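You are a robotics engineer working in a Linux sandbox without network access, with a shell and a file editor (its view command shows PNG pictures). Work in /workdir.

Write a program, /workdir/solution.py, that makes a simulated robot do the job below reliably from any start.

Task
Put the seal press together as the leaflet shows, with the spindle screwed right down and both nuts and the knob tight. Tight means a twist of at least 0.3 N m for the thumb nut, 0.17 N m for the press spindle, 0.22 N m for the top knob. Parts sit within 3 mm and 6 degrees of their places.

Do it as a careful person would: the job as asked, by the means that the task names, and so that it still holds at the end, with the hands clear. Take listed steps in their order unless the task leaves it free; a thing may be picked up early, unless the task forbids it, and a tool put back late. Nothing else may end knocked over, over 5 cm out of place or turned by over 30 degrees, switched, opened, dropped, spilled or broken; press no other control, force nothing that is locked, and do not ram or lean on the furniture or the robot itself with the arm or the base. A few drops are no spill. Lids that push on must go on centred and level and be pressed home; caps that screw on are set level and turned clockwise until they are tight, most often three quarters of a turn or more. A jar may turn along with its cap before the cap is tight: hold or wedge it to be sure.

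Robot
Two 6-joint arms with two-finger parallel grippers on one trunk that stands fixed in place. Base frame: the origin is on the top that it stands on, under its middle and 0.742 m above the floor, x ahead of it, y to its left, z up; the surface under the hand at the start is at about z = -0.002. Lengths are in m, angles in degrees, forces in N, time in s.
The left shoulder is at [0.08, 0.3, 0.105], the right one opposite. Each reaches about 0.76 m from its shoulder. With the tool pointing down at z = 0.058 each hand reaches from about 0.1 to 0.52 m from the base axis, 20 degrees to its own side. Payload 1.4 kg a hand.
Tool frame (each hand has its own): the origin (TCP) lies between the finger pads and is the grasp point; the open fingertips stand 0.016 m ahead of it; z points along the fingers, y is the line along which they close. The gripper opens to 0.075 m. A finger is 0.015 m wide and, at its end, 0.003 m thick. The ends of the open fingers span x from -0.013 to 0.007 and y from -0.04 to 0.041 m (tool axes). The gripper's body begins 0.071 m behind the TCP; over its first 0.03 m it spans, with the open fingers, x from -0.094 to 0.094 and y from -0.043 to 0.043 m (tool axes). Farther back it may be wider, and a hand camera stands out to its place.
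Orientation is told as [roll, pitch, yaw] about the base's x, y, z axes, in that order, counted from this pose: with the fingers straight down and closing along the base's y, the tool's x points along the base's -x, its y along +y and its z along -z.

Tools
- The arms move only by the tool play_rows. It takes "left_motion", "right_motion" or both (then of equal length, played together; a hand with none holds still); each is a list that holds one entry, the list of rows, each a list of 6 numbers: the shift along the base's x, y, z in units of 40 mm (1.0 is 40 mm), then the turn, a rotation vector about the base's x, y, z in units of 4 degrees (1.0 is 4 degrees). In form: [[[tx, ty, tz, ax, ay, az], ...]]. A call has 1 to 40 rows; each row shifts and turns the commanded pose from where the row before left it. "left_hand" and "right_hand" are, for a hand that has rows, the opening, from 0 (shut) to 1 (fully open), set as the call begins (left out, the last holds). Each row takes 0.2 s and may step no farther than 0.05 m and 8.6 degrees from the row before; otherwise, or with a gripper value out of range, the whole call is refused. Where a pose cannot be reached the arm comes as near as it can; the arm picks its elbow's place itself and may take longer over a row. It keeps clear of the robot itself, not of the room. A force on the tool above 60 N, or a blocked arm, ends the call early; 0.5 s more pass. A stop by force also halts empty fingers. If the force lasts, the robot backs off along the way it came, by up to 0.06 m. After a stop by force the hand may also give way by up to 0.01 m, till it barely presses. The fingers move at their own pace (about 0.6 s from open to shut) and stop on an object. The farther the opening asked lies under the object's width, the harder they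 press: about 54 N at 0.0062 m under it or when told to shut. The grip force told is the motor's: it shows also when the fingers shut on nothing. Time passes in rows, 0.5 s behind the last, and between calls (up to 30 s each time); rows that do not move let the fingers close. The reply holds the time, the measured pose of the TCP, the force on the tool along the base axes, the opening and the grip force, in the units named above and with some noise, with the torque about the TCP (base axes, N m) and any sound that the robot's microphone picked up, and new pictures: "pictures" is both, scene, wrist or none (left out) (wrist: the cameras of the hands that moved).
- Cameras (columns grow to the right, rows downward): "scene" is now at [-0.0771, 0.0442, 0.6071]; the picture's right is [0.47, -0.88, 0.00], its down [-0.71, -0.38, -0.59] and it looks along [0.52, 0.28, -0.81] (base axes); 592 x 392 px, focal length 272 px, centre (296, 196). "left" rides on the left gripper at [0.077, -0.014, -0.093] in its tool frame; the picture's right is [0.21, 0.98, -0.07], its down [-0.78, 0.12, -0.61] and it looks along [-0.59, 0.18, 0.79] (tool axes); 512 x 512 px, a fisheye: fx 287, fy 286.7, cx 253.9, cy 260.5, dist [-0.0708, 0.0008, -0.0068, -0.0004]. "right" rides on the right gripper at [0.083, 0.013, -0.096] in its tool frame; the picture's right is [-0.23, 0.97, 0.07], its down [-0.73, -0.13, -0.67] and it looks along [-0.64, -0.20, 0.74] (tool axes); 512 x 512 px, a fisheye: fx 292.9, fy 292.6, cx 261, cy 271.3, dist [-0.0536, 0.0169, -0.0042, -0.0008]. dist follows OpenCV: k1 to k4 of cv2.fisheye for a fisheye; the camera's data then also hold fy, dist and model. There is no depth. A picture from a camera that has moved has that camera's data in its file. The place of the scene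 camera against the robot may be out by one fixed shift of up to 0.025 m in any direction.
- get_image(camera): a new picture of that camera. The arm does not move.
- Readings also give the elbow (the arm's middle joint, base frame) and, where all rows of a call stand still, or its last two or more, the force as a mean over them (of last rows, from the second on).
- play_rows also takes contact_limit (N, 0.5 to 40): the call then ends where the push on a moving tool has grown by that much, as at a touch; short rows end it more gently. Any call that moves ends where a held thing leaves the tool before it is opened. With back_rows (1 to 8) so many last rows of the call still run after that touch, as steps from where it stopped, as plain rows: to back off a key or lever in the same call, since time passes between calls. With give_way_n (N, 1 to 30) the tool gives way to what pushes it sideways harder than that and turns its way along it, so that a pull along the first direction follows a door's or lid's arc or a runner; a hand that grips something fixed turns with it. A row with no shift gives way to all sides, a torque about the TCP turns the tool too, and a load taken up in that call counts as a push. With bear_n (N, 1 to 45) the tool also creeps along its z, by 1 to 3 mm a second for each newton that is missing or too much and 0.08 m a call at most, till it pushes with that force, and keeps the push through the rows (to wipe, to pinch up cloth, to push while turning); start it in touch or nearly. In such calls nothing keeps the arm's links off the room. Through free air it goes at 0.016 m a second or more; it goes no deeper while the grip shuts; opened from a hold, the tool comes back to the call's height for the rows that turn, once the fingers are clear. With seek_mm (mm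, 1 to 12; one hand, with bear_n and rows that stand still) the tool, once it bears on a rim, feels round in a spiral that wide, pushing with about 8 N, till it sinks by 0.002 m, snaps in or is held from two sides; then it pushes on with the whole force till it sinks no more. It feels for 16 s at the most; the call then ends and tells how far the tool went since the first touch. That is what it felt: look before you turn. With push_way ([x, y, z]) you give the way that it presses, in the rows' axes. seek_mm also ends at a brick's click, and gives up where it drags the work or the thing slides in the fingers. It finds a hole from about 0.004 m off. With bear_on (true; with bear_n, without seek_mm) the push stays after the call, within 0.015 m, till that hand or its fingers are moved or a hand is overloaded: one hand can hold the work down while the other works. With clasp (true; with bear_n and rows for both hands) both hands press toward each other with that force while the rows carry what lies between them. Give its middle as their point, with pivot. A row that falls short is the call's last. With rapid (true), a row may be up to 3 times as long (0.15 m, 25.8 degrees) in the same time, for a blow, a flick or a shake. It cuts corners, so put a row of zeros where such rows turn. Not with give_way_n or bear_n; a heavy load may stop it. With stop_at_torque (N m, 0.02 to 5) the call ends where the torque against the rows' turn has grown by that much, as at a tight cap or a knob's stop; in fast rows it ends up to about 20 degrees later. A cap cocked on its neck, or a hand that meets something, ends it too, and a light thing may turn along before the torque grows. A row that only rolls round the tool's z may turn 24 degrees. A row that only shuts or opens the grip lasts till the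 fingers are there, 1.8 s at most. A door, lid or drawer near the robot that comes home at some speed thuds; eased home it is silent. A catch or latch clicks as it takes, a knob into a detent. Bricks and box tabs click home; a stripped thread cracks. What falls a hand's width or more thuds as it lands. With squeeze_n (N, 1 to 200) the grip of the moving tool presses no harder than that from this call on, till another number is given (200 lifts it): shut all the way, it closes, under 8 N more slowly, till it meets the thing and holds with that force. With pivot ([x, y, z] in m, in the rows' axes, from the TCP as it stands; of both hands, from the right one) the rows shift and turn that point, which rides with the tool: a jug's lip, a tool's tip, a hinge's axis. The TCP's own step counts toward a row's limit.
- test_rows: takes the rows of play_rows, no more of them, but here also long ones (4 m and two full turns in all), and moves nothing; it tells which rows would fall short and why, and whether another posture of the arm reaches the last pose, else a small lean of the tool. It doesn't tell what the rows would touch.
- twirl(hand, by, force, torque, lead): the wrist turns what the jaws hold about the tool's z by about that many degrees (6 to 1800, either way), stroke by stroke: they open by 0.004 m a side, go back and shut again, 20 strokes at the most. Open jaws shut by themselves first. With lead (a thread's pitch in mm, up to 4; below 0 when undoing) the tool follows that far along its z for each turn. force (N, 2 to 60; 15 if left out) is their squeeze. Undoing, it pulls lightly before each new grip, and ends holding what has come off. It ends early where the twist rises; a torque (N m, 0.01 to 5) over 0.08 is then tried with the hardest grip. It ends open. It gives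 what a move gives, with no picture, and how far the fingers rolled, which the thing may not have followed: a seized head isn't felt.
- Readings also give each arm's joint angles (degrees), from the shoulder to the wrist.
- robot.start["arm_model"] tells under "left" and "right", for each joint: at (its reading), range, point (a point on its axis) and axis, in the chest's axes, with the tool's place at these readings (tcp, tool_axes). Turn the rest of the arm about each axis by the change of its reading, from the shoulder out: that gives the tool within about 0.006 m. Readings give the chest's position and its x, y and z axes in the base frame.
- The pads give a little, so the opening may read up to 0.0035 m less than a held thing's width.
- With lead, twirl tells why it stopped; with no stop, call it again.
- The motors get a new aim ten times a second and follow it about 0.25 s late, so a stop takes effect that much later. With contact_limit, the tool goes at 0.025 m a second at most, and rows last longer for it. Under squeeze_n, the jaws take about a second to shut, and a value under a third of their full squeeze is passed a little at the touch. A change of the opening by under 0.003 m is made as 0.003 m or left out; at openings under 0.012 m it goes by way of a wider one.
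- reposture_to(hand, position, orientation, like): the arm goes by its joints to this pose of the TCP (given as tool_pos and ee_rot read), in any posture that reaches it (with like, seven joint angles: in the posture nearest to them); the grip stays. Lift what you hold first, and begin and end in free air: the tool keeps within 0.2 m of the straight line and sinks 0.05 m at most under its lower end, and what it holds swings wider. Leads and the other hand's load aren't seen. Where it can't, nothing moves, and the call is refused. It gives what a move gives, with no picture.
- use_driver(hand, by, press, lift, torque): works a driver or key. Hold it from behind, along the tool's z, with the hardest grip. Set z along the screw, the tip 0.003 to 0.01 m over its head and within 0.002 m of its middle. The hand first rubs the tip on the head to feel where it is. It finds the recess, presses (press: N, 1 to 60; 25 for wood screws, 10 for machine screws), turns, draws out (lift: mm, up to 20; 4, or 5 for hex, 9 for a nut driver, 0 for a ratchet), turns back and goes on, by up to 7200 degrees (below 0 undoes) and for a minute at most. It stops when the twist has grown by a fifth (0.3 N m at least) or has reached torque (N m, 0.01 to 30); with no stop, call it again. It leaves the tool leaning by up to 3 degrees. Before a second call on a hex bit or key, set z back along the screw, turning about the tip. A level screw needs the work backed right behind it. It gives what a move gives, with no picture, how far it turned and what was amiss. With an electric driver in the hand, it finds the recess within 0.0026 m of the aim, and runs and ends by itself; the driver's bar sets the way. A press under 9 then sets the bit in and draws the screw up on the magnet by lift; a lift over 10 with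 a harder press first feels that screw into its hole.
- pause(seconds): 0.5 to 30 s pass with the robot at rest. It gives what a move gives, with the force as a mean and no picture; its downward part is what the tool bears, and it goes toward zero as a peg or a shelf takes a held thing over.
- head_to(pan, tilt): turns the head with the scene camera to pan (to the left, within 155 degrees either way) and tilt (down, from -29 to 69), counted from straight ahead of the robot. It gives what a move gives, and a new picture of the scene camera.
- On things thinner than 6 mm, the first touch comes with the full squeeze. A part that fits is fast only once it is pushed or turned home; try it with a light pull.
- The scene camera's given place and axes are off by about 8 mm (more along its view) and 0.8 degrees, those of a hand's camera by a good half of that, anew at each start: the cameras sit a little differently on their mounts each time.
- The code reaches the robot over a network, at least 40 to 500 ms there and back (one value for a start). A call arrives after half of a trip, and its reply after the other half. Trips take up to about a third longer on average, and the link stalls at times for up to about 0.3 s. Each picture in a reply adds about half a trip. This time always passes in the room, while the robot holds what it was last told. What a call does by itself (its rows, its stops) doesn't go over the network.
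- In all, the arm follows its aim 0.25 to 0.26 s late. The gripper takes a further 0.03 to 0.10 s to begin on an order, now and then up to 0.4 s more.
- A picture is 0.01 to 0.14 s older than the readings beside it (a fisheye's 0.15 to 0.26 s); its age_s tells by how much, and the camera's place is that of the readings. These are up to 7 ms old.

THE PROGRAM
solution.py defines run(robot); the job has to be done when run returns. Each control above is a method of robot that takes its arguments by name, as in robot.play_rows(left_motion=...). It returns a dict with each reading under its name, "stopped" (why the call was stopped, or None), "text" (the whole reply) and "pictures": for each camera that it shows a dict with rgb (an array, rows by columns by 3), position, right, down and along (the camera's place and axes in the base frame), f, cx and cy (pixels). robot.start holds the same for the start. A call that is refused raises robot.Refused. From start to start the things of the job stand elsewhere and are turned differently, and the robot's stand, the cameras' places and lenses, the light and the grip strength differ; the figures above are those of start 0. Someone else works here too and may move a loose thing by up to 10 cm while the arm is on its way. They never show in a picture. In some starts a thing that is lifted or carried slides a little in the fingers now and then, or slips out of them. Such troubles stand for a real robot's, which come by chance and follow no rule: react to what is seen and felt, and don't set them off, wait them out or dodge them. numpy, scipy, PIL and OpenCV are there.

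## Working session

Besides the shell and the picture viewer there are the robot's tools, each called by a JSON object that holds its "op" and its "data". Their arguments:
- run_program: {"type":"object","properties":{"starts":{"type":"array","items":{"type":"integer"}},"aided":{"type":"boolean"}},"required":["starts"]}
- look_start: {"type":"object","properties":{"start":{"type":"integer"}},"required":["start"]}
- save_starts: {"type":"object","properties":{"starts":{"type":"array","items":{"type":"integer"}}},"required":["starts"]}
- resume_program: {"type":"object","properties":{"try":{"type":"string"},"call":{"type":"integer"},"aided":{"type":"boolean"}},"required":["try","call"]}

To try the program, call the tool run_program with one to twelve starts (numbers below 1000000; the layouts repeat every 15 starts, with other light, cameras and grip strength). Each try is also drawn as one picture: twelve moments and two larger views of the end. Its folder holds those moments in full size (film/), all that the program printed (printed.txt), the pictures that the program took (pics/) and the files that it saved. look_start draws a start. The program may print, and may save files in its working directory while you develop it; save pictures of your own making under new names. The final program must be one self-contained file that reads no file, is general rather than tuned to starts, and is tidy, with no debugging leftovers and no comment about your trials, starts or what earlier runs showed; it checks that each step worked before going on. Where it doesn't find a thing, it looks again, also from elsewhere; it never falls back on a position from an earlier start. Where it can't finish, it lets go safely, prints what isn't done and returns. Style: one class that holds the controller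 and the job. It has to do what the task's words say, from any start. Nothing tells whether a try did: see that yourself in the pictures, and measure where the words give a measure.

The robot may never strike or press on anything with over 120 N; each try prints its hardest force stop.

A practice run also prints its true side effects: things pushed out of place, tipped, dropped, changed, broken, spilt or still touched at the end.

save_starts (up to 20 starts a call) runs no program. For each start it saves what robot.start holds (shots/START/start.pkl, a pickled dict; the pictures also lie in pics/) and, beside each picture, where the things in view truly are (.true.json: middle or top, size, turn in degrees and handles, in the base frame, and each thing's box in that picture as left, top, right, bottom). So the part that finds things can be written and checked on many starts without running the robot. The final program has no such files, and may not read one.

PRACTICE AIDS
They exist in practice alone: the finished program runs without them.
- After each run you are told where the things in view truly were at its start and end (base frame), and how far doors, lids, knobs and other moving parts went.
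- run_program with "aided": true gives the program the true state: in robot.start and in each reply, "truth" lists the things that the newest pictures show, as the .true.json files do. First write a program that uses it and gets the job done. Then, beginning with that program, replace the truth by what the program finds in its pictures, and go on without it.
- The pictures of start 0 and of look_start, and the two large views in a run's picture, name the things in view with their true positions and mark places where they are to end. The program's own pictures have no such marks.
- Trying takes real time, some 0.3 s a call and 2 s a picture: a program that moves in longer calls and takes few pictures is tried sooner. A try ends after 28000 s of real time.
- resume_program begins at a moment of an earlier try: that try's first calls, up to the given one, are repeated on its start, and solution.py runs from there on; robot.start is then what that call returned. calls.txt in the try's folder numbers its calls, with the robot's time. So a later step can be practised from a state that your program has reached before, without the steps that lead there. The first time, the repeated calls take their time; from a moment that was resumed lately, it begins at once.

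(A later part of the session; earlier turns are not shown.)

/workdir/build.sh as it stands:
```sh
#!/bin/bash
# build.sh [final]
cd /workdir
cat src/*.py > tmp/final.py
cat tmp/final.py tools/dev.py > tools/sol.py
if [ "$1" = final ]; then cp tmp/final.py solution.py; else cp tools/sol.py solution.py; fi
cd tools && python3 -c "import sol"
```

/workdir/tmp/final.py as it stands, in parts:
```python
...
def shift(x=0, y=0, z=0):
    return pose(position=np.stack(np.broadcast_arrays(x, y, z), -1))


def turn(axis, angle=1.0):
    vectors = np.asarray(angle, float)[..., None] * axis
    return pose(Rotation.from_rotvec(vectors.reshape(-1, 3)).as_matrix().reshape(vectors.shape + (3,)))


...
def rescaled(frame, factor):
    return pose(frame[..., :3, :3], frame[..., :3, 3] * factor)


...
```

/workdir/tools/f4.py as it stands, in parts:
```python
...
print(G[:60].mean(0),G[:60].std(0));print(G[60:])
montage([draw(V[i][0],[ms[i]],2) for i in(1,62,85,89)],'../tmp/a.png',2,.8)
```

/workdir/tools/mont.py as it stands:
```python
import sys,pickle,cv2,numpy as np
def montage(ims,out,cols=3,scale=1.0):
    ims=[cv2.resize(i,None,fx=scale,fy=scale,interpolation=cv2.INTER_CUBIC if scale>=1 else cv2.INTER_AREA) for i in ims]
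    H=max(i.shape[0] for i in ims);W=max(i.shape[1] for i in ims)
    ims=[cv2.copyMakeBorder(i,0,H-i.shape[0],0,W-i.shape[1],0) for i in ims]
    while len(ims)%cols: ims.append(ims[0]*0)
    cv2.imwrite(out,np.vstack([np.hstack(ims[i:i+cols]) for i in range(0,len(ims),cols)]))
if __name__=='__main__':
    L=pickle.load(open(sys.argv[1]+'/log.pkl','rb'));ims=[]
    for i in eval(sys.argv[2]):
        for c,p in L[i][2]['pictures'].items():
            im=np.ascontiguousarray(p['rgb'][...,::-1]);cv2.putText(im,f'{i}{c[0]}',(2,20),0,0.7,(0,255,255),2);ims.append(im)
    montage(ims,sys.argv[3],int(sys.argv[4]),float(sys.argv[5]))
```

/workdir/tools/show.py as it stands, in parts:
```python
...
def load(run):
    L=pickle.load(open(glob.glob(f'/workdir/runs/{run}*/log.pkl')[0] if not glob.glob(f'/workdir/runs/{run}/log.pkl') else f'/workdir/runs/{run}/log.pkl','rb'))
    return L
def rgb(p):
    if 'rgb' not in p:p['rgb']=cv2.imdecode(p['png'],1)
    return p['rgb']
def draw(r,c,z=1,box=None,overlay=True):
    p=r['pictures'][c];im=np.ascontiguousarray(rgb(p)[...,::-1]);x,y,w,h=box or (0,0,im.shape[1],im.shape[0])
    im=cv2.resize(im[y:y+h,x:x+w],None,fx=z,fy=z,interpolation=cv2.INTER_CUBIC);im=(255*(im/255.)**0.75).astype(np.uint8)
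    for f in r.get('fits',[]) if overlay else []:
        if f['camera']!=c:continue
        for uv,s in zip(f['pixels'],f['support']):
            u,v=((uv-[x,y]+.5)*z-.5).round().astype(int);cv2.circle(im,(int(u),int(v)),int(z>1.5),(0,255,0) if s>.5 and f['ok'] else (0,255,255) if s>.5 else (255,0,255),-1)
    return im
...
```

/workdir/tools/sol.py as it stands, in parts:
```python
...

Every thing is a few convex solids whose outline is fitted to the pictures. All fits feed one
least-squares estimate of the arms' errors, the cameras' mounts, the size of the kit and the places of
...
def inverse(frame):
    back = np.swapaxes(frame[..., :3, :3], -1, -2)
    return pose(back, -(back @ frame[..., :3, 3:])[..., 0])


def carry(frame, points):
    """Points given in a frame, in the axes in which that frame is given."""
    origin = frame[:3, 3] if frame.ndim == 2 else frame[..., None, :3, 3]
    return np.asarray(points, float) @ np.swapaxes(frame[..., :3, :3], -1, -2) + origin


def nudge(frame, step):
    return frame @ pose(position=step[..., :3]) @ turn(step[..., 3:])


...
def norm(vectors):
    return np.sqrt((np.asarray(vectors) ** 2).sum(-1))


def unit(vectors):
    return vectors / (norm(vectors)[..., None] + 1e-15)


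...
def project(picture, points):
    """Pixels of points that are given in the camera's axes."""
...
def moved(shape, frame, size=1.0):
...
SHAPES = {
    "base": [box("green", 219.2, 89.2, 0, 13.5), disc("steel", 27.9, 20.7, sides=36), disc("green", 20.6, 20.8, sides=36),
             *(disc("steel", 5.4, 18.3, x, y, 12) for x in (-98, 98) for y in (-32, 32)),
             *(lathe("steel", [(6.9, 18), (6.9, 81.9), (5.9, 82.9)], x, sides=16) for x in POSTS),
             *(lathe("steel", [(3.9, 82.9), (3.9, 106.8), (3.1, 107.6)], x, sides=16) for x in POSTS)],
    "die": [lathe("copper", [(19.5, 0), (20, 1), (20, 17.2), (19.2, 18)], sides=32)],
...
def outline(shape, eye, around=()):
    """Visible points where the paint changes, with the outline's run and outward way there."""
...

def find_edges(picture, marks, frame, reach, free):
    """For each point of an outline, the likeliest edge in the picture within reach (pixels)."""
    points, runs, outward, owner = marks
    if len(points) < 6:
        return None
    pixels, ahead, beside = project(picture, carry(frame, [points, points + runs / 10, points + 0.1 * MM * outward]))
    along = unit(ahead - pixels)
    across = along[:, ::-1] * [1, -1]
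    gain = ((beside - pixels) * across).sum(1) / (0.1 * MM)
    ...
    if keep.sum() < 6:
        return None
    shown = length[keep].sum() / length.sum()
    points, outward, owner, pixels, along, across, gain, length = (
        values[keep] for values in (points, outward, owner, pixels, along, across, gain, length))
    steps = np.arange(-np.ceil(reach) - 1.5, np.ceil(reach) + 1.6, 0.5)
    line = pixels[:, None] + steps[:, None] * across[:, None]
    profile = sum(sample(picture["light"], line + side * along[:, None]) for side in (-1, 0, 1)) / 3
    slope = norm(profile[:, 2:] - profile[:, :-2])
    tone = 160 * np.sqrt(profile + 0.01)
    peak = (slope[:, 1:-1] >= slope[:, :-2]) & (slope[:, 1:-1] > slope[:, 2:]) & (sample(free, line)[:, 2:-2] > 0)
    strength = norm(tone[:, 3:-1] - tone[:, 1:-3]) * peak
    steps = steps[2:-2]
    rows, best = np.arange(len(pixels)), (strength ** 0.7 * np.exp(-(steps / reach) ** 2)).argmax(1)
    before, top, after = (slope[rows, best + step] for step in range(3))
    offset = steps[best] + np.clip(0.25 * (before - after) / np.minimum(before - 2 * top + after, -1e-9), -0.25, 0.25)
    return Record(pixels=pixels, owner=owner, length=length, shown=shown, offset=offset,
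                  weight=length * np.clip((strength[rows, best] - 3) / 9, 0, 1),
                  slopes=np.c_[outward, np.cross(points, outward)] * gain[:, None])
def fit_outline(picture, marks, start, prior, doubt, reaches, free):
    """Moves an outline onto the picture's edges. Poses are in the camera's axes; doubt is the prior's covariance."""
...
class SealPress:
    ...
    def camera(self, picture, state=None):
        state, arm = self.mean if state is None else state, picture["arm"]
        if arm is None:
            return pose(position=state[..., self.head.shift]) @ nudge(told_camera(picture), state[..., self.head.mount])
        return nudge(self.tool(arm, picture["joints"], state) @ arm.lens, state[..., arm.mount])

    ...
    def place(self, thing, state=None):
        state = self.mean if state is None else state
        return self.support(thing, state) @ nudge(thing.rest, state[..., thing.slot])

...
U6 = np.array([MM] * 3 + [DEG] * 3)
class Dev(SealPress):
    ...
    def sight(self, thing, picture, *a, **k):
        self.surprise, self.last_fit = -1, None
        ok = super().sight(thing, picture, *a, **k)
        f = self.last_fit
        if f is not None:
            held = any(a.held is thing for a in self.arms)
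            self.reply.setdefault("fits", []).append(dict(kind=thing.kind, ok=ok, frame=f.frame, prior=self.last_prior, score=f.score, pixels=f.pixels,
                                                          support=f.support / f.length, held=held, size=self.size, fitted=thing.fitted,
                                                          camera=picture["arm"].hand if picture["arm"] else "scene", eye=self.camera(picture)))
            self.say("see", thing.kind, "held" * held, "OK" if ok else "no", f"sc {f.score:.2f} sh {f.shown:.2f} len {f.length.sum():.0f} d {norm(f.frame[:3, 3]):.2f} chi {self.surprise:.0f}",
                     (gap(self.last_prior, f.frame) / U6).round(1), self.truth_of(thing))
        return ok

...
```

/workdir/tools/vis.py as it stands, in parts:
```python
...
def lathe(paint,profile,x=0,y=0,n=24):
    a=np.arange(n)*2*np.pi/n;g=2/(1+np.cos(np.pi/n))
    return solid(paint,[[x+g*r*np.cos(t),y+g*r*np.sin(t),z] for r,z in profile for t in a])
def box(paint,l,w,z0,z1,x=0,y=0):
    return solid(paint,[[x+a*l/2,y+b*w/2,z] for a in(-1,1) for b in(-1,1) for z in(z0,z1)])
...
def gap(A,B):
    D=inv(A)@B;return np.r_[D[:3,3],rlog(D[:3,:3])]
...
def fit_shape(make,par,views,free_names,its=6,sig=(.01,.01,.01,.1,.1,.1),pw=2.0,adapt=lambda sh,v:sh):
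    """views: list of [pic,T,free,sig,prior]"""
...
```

```bash
cd /workdir/tools && cat > v1.py <<'EOF'
from sol import *
from show import load,rgb
from mont import montage
L=load('009_start6');ims=[]
for i,(n,k,r) in enumerate(L):
    if 'view' in r and r['view']['kind']!='fly arm':
        v=r['view'];p=r['pictures']['left'];h={'nut':.008,'spindle':.05,'knob':.014}[v['kind']]
        u=project(p,carry(inverse(v['eye'])@v['place'],[[0,0,h]]))[0]
        im=cv2.getRectSubPix(rgb(p)[...,::-1].copy(),(100,100),tuple(u));im=cv2.resize(im,None,fx=2.8,fy=2.8,interpolation=cv2.INTER_CUBIC);im=(255*(im/255.)**.7).astype(np.uint8)
        cv2.putText(im,str(i),(2,20),0,.7,(0,255,255),2);ims.append(im)
montage(ims,'../tmp/a.png',6)
EOF
python v1.py; grep VIEW ../runs/009_start6/dev.txt | cut -c1-70
```

```text
[0 297s] VIEW nut 0 0 24.116235574970727 0.02963687416290124
[2 301s] VIEW nut 70 0 25.637763466909504 0.0344341433228963
[4 305s] VIEW nut -70 0 25.636779761826247 0.025059951220935826
[6 311s] VIEW nut 0 30 29.79481622115561 0.01877166547524016
[8 315s] VIEW nut 50 25 39.921547023089346 0.04
[10 318s] VIEW nut -50 25 41.19004694648537 -0.00021143522242198995
[10 318s] VIEW nut 0 40 13.254013269501558 0.007458629346738108
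[10 318s] VIEW spindle 0 0 -0.9809974069366802 0.014228215545666313
[10 318s] VIEW spindle 70 0 3.3283895459975277 0.023445075040664905
[12 322s] VIEW spindle -70 0 3.249211944361605 0.023307579747094416
[14 329s] VIEW spindle 0 30 46.23965101738437 0.04
[16 333s] VIEW spindle 50 25 23.565618029250796 0.04
[18 336s] VIEW spindle -50 25 24.652631274980187 0.04
[20 341s] VIEW spindle 0 40 38.85042927227804 0.02505143883208229
[22 345s] VIEW fly arm 0 0 22.443300671512937 0.0126311186196024
[24 348s] VIEW fly arm 70 0 23.874623195497527 0.022734082866202245
[26 353s] VIEW fly arm -70 0 23.870397316665343 0.02978850868136708
[28 359s] VIEW fly arm 0 30 30.46332049037465 0.004131682814815785
[28 359s] VIEW fly arm 50 25 37.72410383024946 0.012660405943034417
[30 365s] VIEW fly arm -50 25 38.31137865160842 0.016028340825585036
[32 370s] VIEW fly arm 0 40 14.24372509136571 -0.011426527753306753
[32 370s] VIEW knob 0 0 22.73910338313813 -0.028089249528233905
[32 370s] VIEW knob 70 0 24.02911916270127 -0.009073992139425356
[32 370s] VIEW knob -70 0 24.022672557887866 -0.008601892038545632
[32 370s] VIEW knob 0 30 29.12624076634797 0.0017142513429456892
[32 370s] VIEW knob 50 25 37.55456375141585 0.013904616742952697
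[34 376s] VIEW knob -50 25 37.90187953566394 0.04
[36 381s] VIEW knob 0 40 13.089344044293703 0.0076027956041652255
```

View /workdir/tmp/a.png

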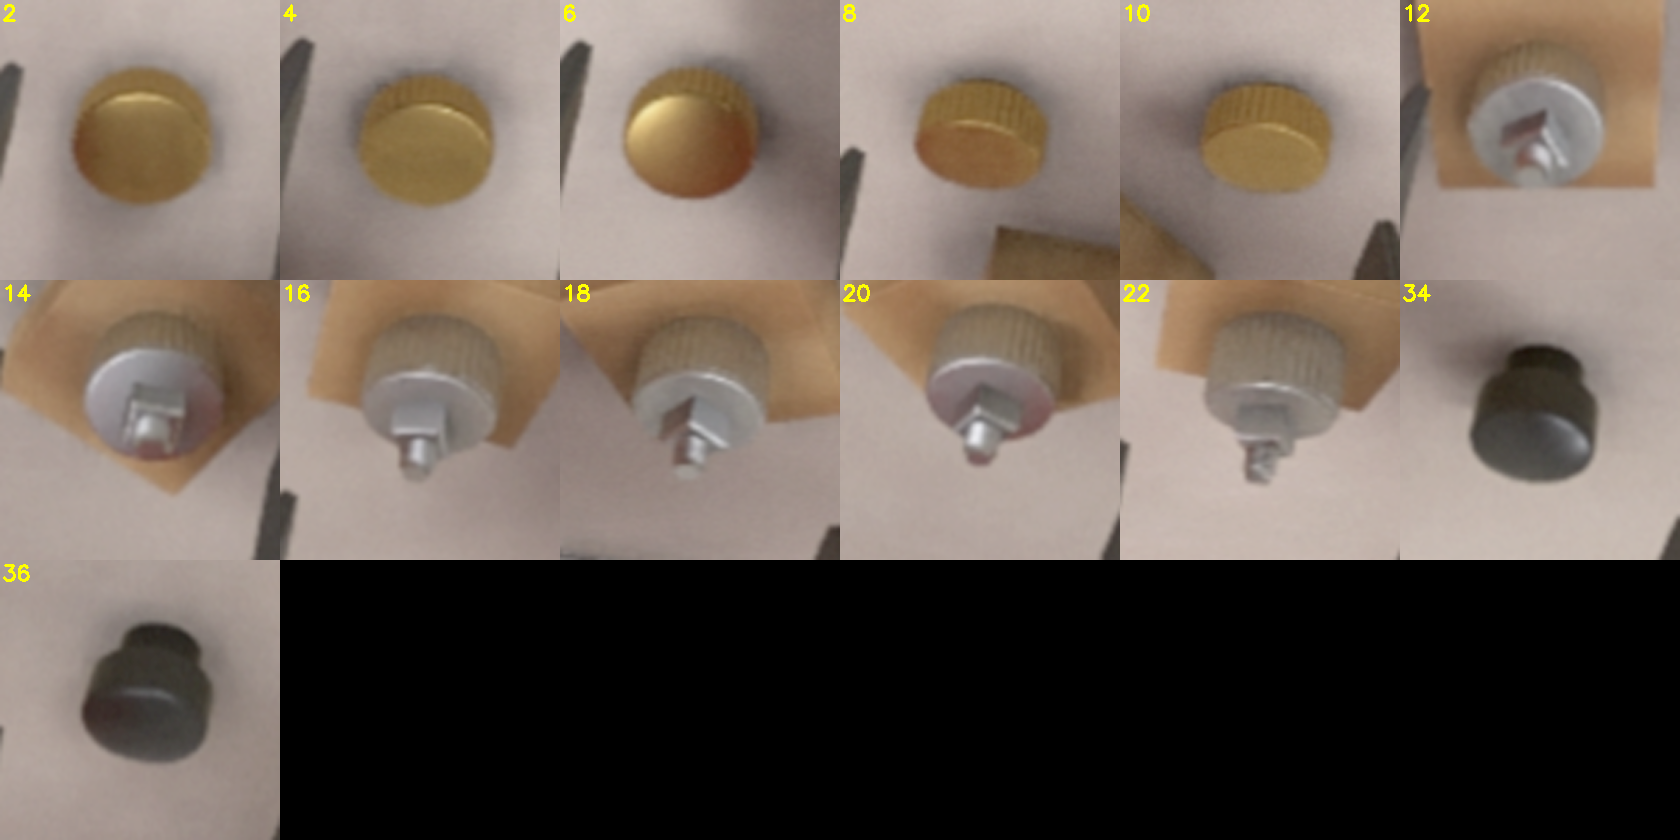

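```bash
cd /workdir/tools && cat > rf.py <<'EOF'
import vis,sol,cv2,numpy as np,sys
from vis import lathe,box,disc,solid
from show import load,rgb
from mont import montage
def views_of(run,kind,true,yaw=0,pos=.0015):
    V=[]
    for n,k,r in load(run):
        if 'view' in r and r['view']['kind']==kind:
            v=r['view'];p=r['pictures']['left'];rgb(p)
            W=sol.shift(*true)@sol.turn(sol.Z,np.radians(yaw));T=sol.rescaled(sol.inverse(v['eye'])@W,1/v['size'])
            V.append([p,T,cv2.imdecode(v['free'],0),(pos,pos,pos,.004,.004,.03),T])
    return V
def go(make,par,V,names,z=3.5,cols=6,its=8):
    par,ms=vis.fit_shape(make,par,V,names.split(),its)
    for v,m in zip(V,ms):print(round(m.score,2),(vis.gap(v[4],m.T)*[1e3,1e3,1e3,57,57,57]).round(1),end=' | ')
    print();return [vis.draw(v[0],[m],z) for v,m in zip(V,ms)]
if __name__=='__main__':
    o=np.array([.001,.0012,0]);tz=-.0036
    nut=lambda r,z0,z1,b,c:[lathe('b',[(r-c,z0),(r,z0+c),(r,z1-b),(r-b,z1)],n=32)]
    ims=go(nut,dict(r=13.3,z0=3,z1=16,b=1,c=1),views_of('009_start6','nut',o+[.246,.011,tz]),'r z0 b c')
    sp=lambda r,z0,z1,w,z2,rs,z3:[lathe('s',[(r-1,z0),(r,z0+1),(r,z1-1),(r-1,z1)],n=32),box('t',w,w,z1,z2),lathe('t',[(rs,z2),(rs,z3-.6),(rs-.6,z3)],n=16)]
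    ims+=go(sp,dict(r=15.5,z0=31,z1=50,w=12,z2=60,rs=4,z3=72),views_of('009_start6','spindle',o+[.325,-.035,tz],-30),'r z0 z1 w z2 rs z3',2.5)
    kn=lambda rn,z0,z1,r,z2,z3,r3,z4:[lathe('k',[(rn,0),(rn,z0)]),lathe('k',[(rn+1,z0),(r,z1),(r,z2),(r3,z3),(6,z4)])]
    ims+=go(kn,dict(rn=10,z0=9,z1=12,r=14.5,z2=24,z3=26.5,r3=12,z4=28),views_of('009_start6','knob',o+[.396,.306,tz]),'rn z0 z1 r z2 z3 r3 z4',3)
    montage(ims,'../tmp/a.png',7)
EOF
python rf.py; grep -h " k " ../runs/006_start6/dev.txt | tail -1; python - <<'EOF'
import json,glob,numpy as np,collections
D=collections.defaultdict(list)
for s in glob.glob('/workdir/shots/*'):
    T={}
    for f in glob.glob(s+'/pics/*.true.json'):
        for t in json.load(open(f))['things']:T[t['name']]=t
    ref=[max(T[n]['size'])/l for n,l in(('die plate',.156),('press bridge',.156),('fly arm',.194)) if n in T]
    if ref:
        for n,t in T.items():D[n].append(np.array(t['size'])/np.mean(ref)*1e3)
for n,v in D.items():print(n,np.median(v,0).round(1),np.mean(v,0).round(1),len(v))
EOF
```

```text
{'r': (14.33, 0.08), 'z0': (1.57, 0.98), 'b': (1.29, 0.5), 'c': (3.41, 1.03)}
0.94 [-0.6 -2.6 -0.3  0.   0.  -0. ] | 0.69 [-0.2 -2.1 -0.5  0.  -0.  -0.1] | 0.77 [-1.4 -0.9  0.   0.  -0.  -0.2] | 0.84 [-2.3 -0.3  1.2 -0.   0.  -0.3] | 0.66 [-0.  -2.  -0.3 -0.   0.  -0.2] | 
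{'r': (16.08, 0.09), 'z0': (33.5, 0.69), 'z1': (54.02, 0.65), 'w': (11.69, 0.14), 'z2': (62.33, 0.64), 'rs': (3.77, 0.11), 'z3': (70.85, 0.62)}
0.54 [ 2.2 -0.4 -0.7  0.   0.1 -0.1] | 0.58 [ 2.2 -0.8  0.3 -0.   0.   0.6] | 0.57 [ 1.4 -1.3  2.7 -0.  -0.   0.2] | 0.24 [-2.1  0.2 -1.2 -0.  -0.   0.4] | 0.67 [ 0.  -0.3  0.3 -0.   0.   0.1] | 0.64 [ 0.4 -0.3  3.1 -0.1  0.   0.8] | 
{'rn': (9.79, 0.18), 'z0': (9.0, 2.0), 'z1': (12.05, 0.34), 'r': (14.3, 0.11), 'z2': (23.06, 0.45), 'z3': (24.38, 0.46), 'r3': (13.45, 0.46), 'z4': (28.0, 2.0)}
0.97 [ 0.7 -0.9 -0.2  0.   0.  -0.2] | 0.99 [ 0.5  0.8 -0.8  0.  -0.  -0. ] | 
[182 297s] k 0.9585 table [-3.15] base [263.67 192.91  -3.15] 89.69
counter die [40.1 40.1 18.1] [40.1 40.1 18.1] 30
spring sleeve [25.  25.  33.9] [25.1 25.1 33.9] 30
die plate [156.   42.2  33.9] [156.1  42.1  33.9] 30
press bridge [156.   35.9  22. ] [156.1  35.9  21.9] 30
fly arm [193.9  30.   27.1] [193.9  29.9  27.1] 30
thumb nut [27.2 27.2 16.1] [27.2 27.2 16.1] 30
press spindle [31.3 31.3 66.8] [31.2 31.2 66.7] 30
top knob [29.2 29.2 28.2] [29.1 29.1 28.1] 30
spindle block [60. 60. 35.] [60. 60. 35.] 30
leaflet [434.1 199.1 274. ] [430.9 197.5 272. ] 30
```

View /workdir/tmp/a.png

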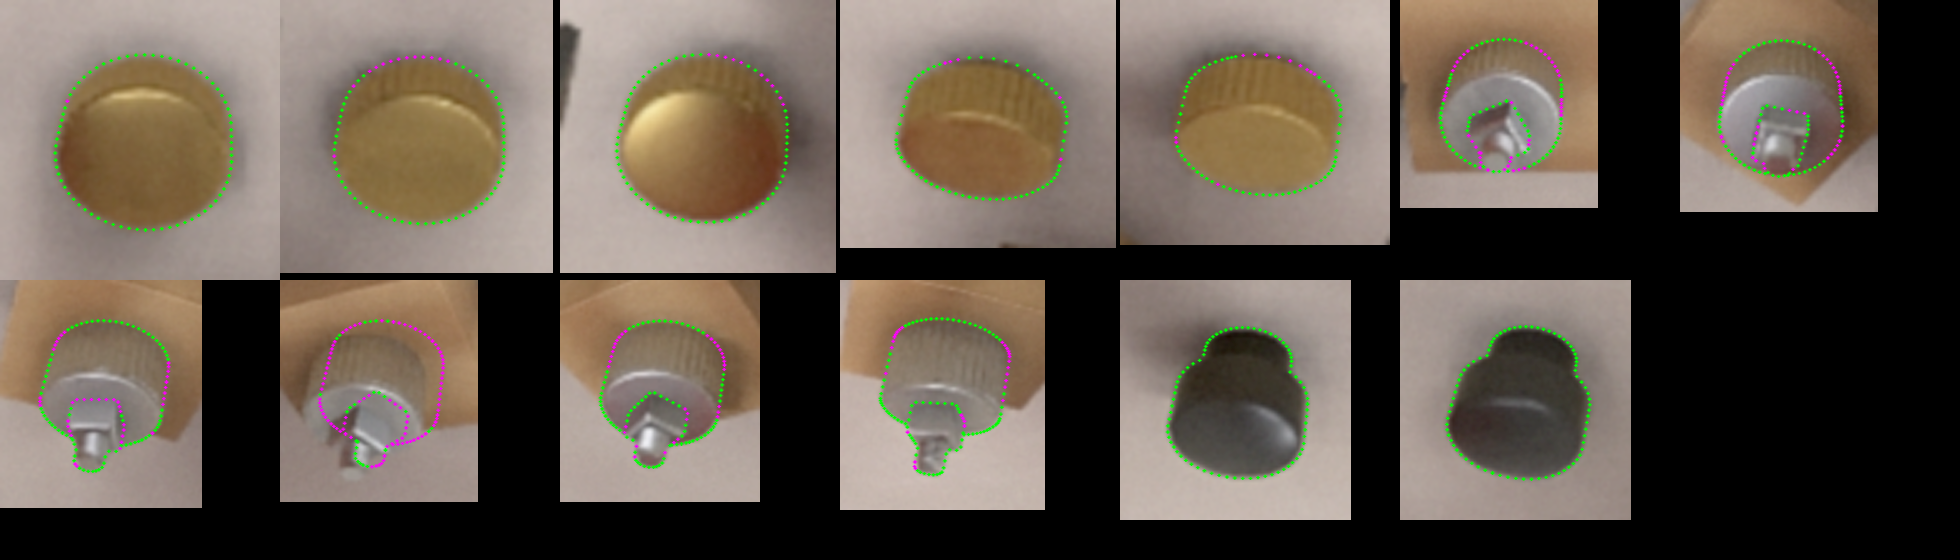

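```bash
cd /workdir/tools && cat > v2.py <<'EOF'
from sol import *
from show import load,rgb
from mont import montage
L=load('009_start6');ims=[]
for i in (4,10,16):
    r=L[i][2];v=r['view'];p=r['pictures']['left'];h={'nut':.008,'spindle':.05,'knob':.014}[v['kind']]
    u=project(p,carry(inverse(v['eye'])@v['place'],[[0,0,h]]))[0].round().astype(int)
    c=rgb(p)[u[1]-36:u[1]+36,u[0]-36:u[0]+36]
    im=cv2.resize(c[...,::-1].copy(),None,fx=7,fy=7,interpolation=cv2.INTER_NEAREST);ims.append((255*(im/255.)**.7).astype(np.uint8))
    if i==10:
        print(c[36,8:18].T);print(c[32,56:68].T);print(c[2:14,38].T);print(c[48:58,36].T)
montage(ims,'../tmp/a.png',6)
EOF
python v2.py
```

```text
[[83 82 78 76 74 73 71 78 90 93]
 [67 66 63 63 61 60 55 57 64 62]
 [62 60 57 57 57 55 47 42 40 32]]
[[103 103 106 105 104 105 110 118 124 128 129 132]
 [ 73  72  74  72  73  79  89 102 110 115 115 117]
 [ 32  32  34  31  35  48  68  91 102 108 109 110]]
[[164 160 158 153 149 148 142 136 129 121 110  96]
 [146 142 141 137 133 133 127 122 116 109 100  86]
 [139 135 133 130 126 125 121 116 109 104  95  83]]
[[117 115 114 114 115 117 110 103 108 110]
 [ 86  85  82  83  85  87  83  81  90  94]
 [ 44  42  42  43  46  50  54  62  78  87]]
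```

View /workdir/tmp/a.png

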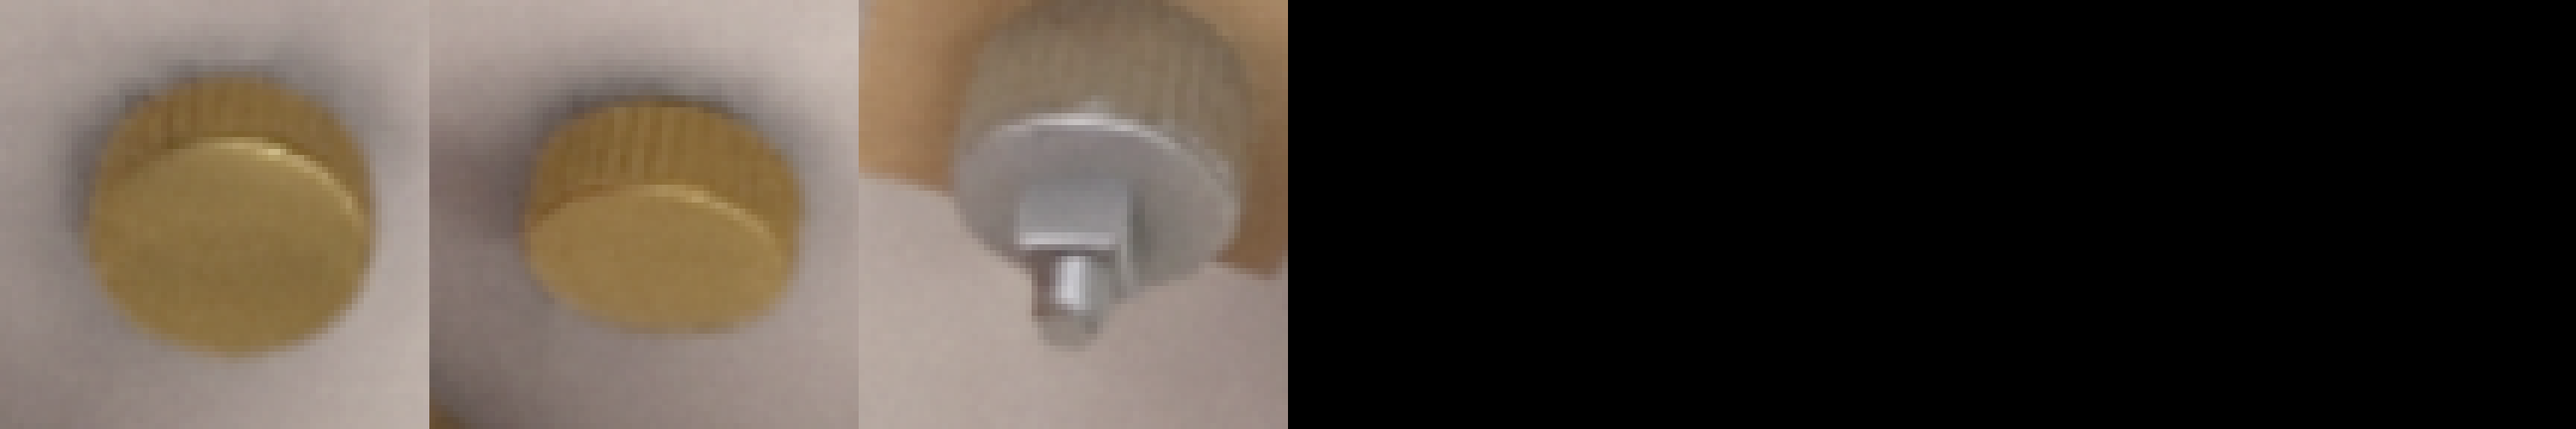

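```bash
cd /workdir && python - <<'EOF'
import re
p='src/30_fit.py';s=open(p).read()
old=s[s.index("    slope = norm(profile[:, 2:]"):s.index("    peak = (slope")]
new='''    behind = np.where(gain[:, None] > 0, profile[:, -4:].mean(1), profile[:, :4].mean(1))[:, None]
    slope = norm(unshaded(profile[:, 2:] - profile[:, :-2], behind))
    tone = unshaded(160 * np.sqrt(profile + 0.01), np.sqrt(behind + 0.01))
'''
s=s.replace(old,new).replace('''def find_edges(''','''def unshaded(colours, ground):
    """Stresses what a shadow on that ground can't explain."""
    ground = unit(ground)
    return 2.2 * colours - 1.4 * ground * (colours * ground).sum(-1, keepdims=True)


def find_edges(''')
open(p,'w').write(s)
p='tools/dev.py';s=open(p).read()
s=s.replace('''eye=self.camera(picture)))''','''eye=self.camera(picture),
                                                          free=cv2.imencode(".png", picture["free"])[1],
                                                          around=[(o.kind, rescaled(inverse(self.place(thing)) @ self.place(o), 1 / self.size)) for o in self.things if o is not thing]))''')
open(p,'w').write(s)
EOF
./build.sh; cd tools; cat > rf.py <<'EOF'
from sol import *
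from show import load,rgb
from mont import montage
def prep(p):
    if 'light' not in p:p['light']=cv2.GaussianBlur((rgb(p).astype(np.float32)/160)**2.2,(0,0),0.7)
    return p
def views_of(run,kind,true,yaw=0,pos=.0015,spin=.03):
    V=[]
    for n,k,r in load(run):
        if 'view' in r and r['view']['kind']==kind:
            v=r['view'];p=prep(r['pictures']['left'])
            T=rescaled(inverse(v['eye'])@shift(*true)@turn(Z,np.radians(yaw)),1/v['size'])
            V.append(Record(p=p,T=T,prior=T,free=cv2.imdecode(v['free'],0),sig=np.array((pos,pos,pos,.004,.004,spin)),around=[]))
    return V
def logged(runs,kind,test=lambda f:f['ok'],sig=(.0015,)*3+(.005,)*3):
    V=[]
    for run in runs:
        for i,(n,k,r) in enumerate(load(run)):
            for f in r.get('fits',[]):
                if f['kind']==kind and 'free' in f and test(f):
                    V.append(Record(p=prep(r['pictures'][f['camera']]),T=f['frame'],prior=f['prior'],free=cv2.imdecode(f['free'],0),sig=np.array(sig),f=f,id=(run,i),
                                    around=[s for kk,T in f['around'] if norm(T[:3,3])<.2 for s in moved(SHAPES[kk],T)]))
    return V
def fit_shape(make,par,V,names,its=8,pw=1.5):
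    par=dict(par);p0=dict(par);names=names.split();n=len(names)
    for it in range(its):
        sh=make(**par);alts=[make(**{**par,k:par[k]+0.2}) for k in names]
        H=np.eye(n)/pw**2;g=np.array([p0[k]-par[k] for k in names])/pw**2
        for v in V:
            marks=outline(sh,inverse(v.T)[:3,3],v.around);D=np.diag(v.sig**2)
            starts=[v.T]+[nudge(v.T,s*v.sig*1.5) for s in np.random.default_rng(0).normal(size=(12*(it==0),6))]
            v.m=m=max(filter(None,[fit_outline(v.p,marks,T,v.prior,D,(5,3,2) if it<2 else (3,2,2),v.free) for T in starts]),key=lambda m:m.score,default=None)
            if m is None:continue
            v.T=m.frame
            uv=project(v.p,carry(v.T,marks[0]));j=(norm(uv[None]-m.pixels[:,None])+100*(marks[3][None]!=m.owner[:,None])).argmin(1);P,O=marks[0][j],marks[2][j];gain=(m.slopes[:,:3]*O).sum(1)
            Js=np.zeros((len(P),n))
            for si in np.unique(m.owner):
                k=m.owner==si;C=sh[si].corners
                h=np.einsum('ncj,nj->nc',C[None]-P[k][:,None],O[k]);dd=norm(C[None]-P[k][:,None])
                w=(h>-1e-7)/(dd+1e-6);w/=w.sum(1,keepdims=True)+1e-12
                for q,al in enumerate(alts):Js[k,q]=((w@(al[si].corners-C))*O[k]).sum(1)*gain[k]/0.2
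            w=m.weight/3/(1+(m.miss/(2 if it<2 else 1 if it<its//2 else .5))**2)/.36;J=m.slopes
            A=J.T@(J*w[:,None])+np.diag(1/v.sig**2);B=Js.T@(J*w[:,None]);K=B@np.linalg.inv(A);e=gap(v.prior,v.T)/v.sig**2
            H+=Js.T@(Js*w[:,None])-K@B.T;g+=Js.T@(w*m.miss)-K@(J.T@(w*m.miss)-e)
        if n:
            for k,x in zip(names,np.linalg.solve(H,g)):par[k]+=x
    if n:print(' '.join(f'{k}={par[k]:.2f}±{s:.2f}' for k,s in zip(names,np.sqrt(np.diag(np.linalg.inv(H))))))
    return par
def draw(v,z=3,pad=12,size=None):
    m=v.m;lo=np.maximum(m.pixels.min(0)-pad,0).astype(int);hi=(m.pixels.max(0)+pad).astype(int)
    if size:z=size/max(hi-lo)
    im=cv2.resize(np.ascontiguousarray(v.p['rgb'][lo[1]:hi[1],lo[0]:hi[0],::-1]),None,fx=z,fy=z,interpolation=cv2.INTER_CUBIC);im=(255*(im/255.)**0.7).astype(np.uint8)
    for u,s in zip(m.pixels,m.support/m.length):cv2.circle(im,tuple((((u-lo+.5)*z-.5)*8).astype(int).tolist()),7,(0,255,0) if s>.5 else (255,0,255),-1,cv2.LINE_AA,3)
    return im
def go(make,par,V,names,size=240,its=8,verbose=True):
    fit_shape(make,par,V,names,its);V=[v for v in V if v.m]
    print(' | '.join(f'{v.m.score:.2f}'+(f' {(gap(v.prior,v.T)/U6)[[0,1,2,5]].round(1)}' if verbose else '') for v in V))
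    return [draw(v,size=size) for v in V]
if __name__=='__main__':
    o=np.array([.001,.0012,0]);tz=-.0036
    nut=lambda r,z0,z1,b,c:[lathe('b',[(r-c,z0),(r,z0+c),(r,z1-b),(r-b,z1)],sides=32)]
    ims=go(nut,dict(r=13.5,z0=3,z1=16,b=.7,c=.7),views_of('009_start6','nut',o+[.246,.011,tz]),'r z0')
    sp=lambda r,z0,z1,w,z2,rs,z3:[lathe('s',[(r-.7,z0),(r,z0+.7),(r,z1-.7),(r-.7,z1)],sides=32),box('t',w,w,z1,z2),lathe('u',[(rs,z2),(rs,z3-.6),(rs-.6,z3)],sides=16)]
    ims+=go(sp,dict(r=15.6,z0=35,z1=53,w=12,z2=63,rs=4,z3=72),views_of('009_start6','spindle',o+[.325,-.035,tz],-30),'r z0 z1 w z2 rs z3')
    def fa(w,z0,z1,h,h0,h1,x,r,c,zc,q):return [box('k',146,w,z0,z1),box('k',h,h,h0,h1),*(lathe('b',[(r*np.sin(a),zc-c*np.cos(a)) for a in (np.arange(8)+.5)*np.pi/8],s*x,sides=18) for s in(-1,1))]
    ims+=go(fa,dict(w=14.7,z0=8.8,z1=18.2,h=24.4,h0=8.6,h1=18.4,x=82,r=15,c=13.7,zc=13.5,q=12.6),views_of('009_start6','fly arm',o+[.37,.152,tz],125),'w z0 z1 h h0 h1 x r c',300)
    montage(ims,'../tmp/a.png',6)
EOF
python rf.py
```

```text
r=14.36±0.07 z0=5.34±0.17
0.99 [-0.7 -2.1  0.2  0. ] | 0.97 [-0.4 -1.9 -0.5 -0.1] | 0.98 [-1.  -0.9  0.1 -0.1] | 0.95 [-1.6 -0.8  0.6 -0.1] | 0.97 [-0.4 -1.8 -0.4 -0.1]
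r=15.87±0.08 z0=35.26±0.60 z1=55.44±0.56 w=11.50±0.13 z2=63.82±0.56 rs=3.70±0.08 z3=72.34±0.54
0.62 [ 1.5 -0.8 -0.6 -0. ] | 0.63 [ 2.5 -0.2  0.   0.2] | 0.66 [ 0.9 -0.7  2.  -0. ] | 0.57 [ 1.6 -1.3  1.2 -0.1] | 0.73 [ 0.2  0.4 -0.4  0.1] | 0.75 [0.2 0.  2.  0.3]
w=15.36±0.19 z0=8.94±0.30 z1=17.24±0.28 h=25.38±0.22 h0=9.43±0.29 h1=17.14±0.33 x=81.58±0.33 r=14.91±0.08 c=14.46±0.17
0.69 [ 2.2  2.1 -1.8 -0.2] | 0.62 [ 1.1  4.9 -0.3 -0.1] | 0.59 [-0.6 -2.1 -1.3 -0.2] | 0.30 [-1.4 -0.4 -0.4 -1. ] | 0.54 [ 0.2 -0.5 -1.8 -0.3]
```

View /workdir/tmp/a.png

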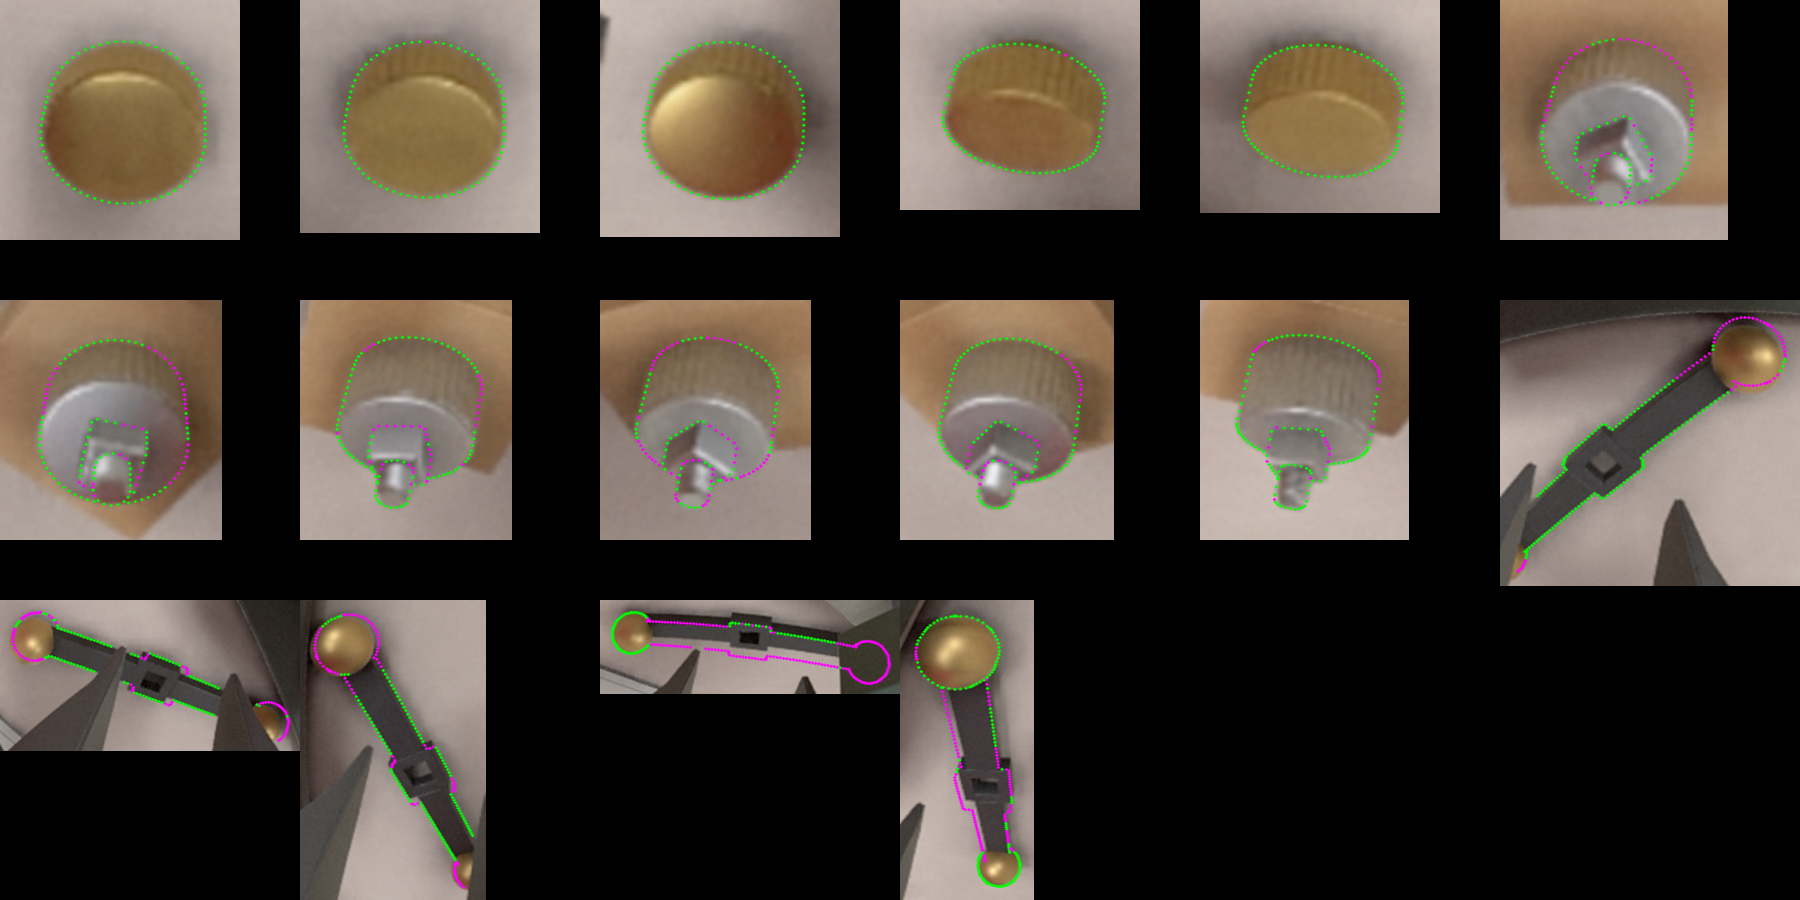

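```bash
cd /workdir/tools && cat > r2.py <<'EOF'
from rf import *
o=np.array([.001,.0012,0]);tz=-.0036
def fa(w,z0,z1,h,h0,h1,x,r,c,zc,q):return [box('k',146,w,z0,z1),box('k',h,h,h0,h1),*(lathe('b',[(r*np.sin(a),zc-c*np.cos(a)) for a in (np.arange(8)+.5)*np.pi/8],s*x,sides=18) for s in(-1,1))]
ims=go(fa,dict(w=15,z0=1,z1=10,h=25,h0=1,h1=10,x=82,r=15,c=14,zc=13.5,q=12.6),views_of('009_start6','fly arm',o+[.37,.152,tz],125),'w z0 z1 h h0 h1 x r c zc',520,14)
montage(ims,'../tmp/a.png',3)
EOF
python r2.py
```

```text
w=15.73±0.12 z0=0.67±0.56 z1=10.10±0.55 h=25.81±0.14 h0=0.40±0.57 h1=10.30±0.55 x=81.46±0.31 r=14.81±0.07 c=14.65±0.15 zc=12.55±0.54
0.90 [-0.3 -0.1 -0.1 -0.2] | 0.96 [-1.8  0.   0.1 -0.2] | 0.90 [-0.1  0.4 -0.7 -0.2] | 0.76 [-1.7  0.8  0.1 -0.1] | 0.89 [ 0.4 -0.6 -0.8 -0.3]
```

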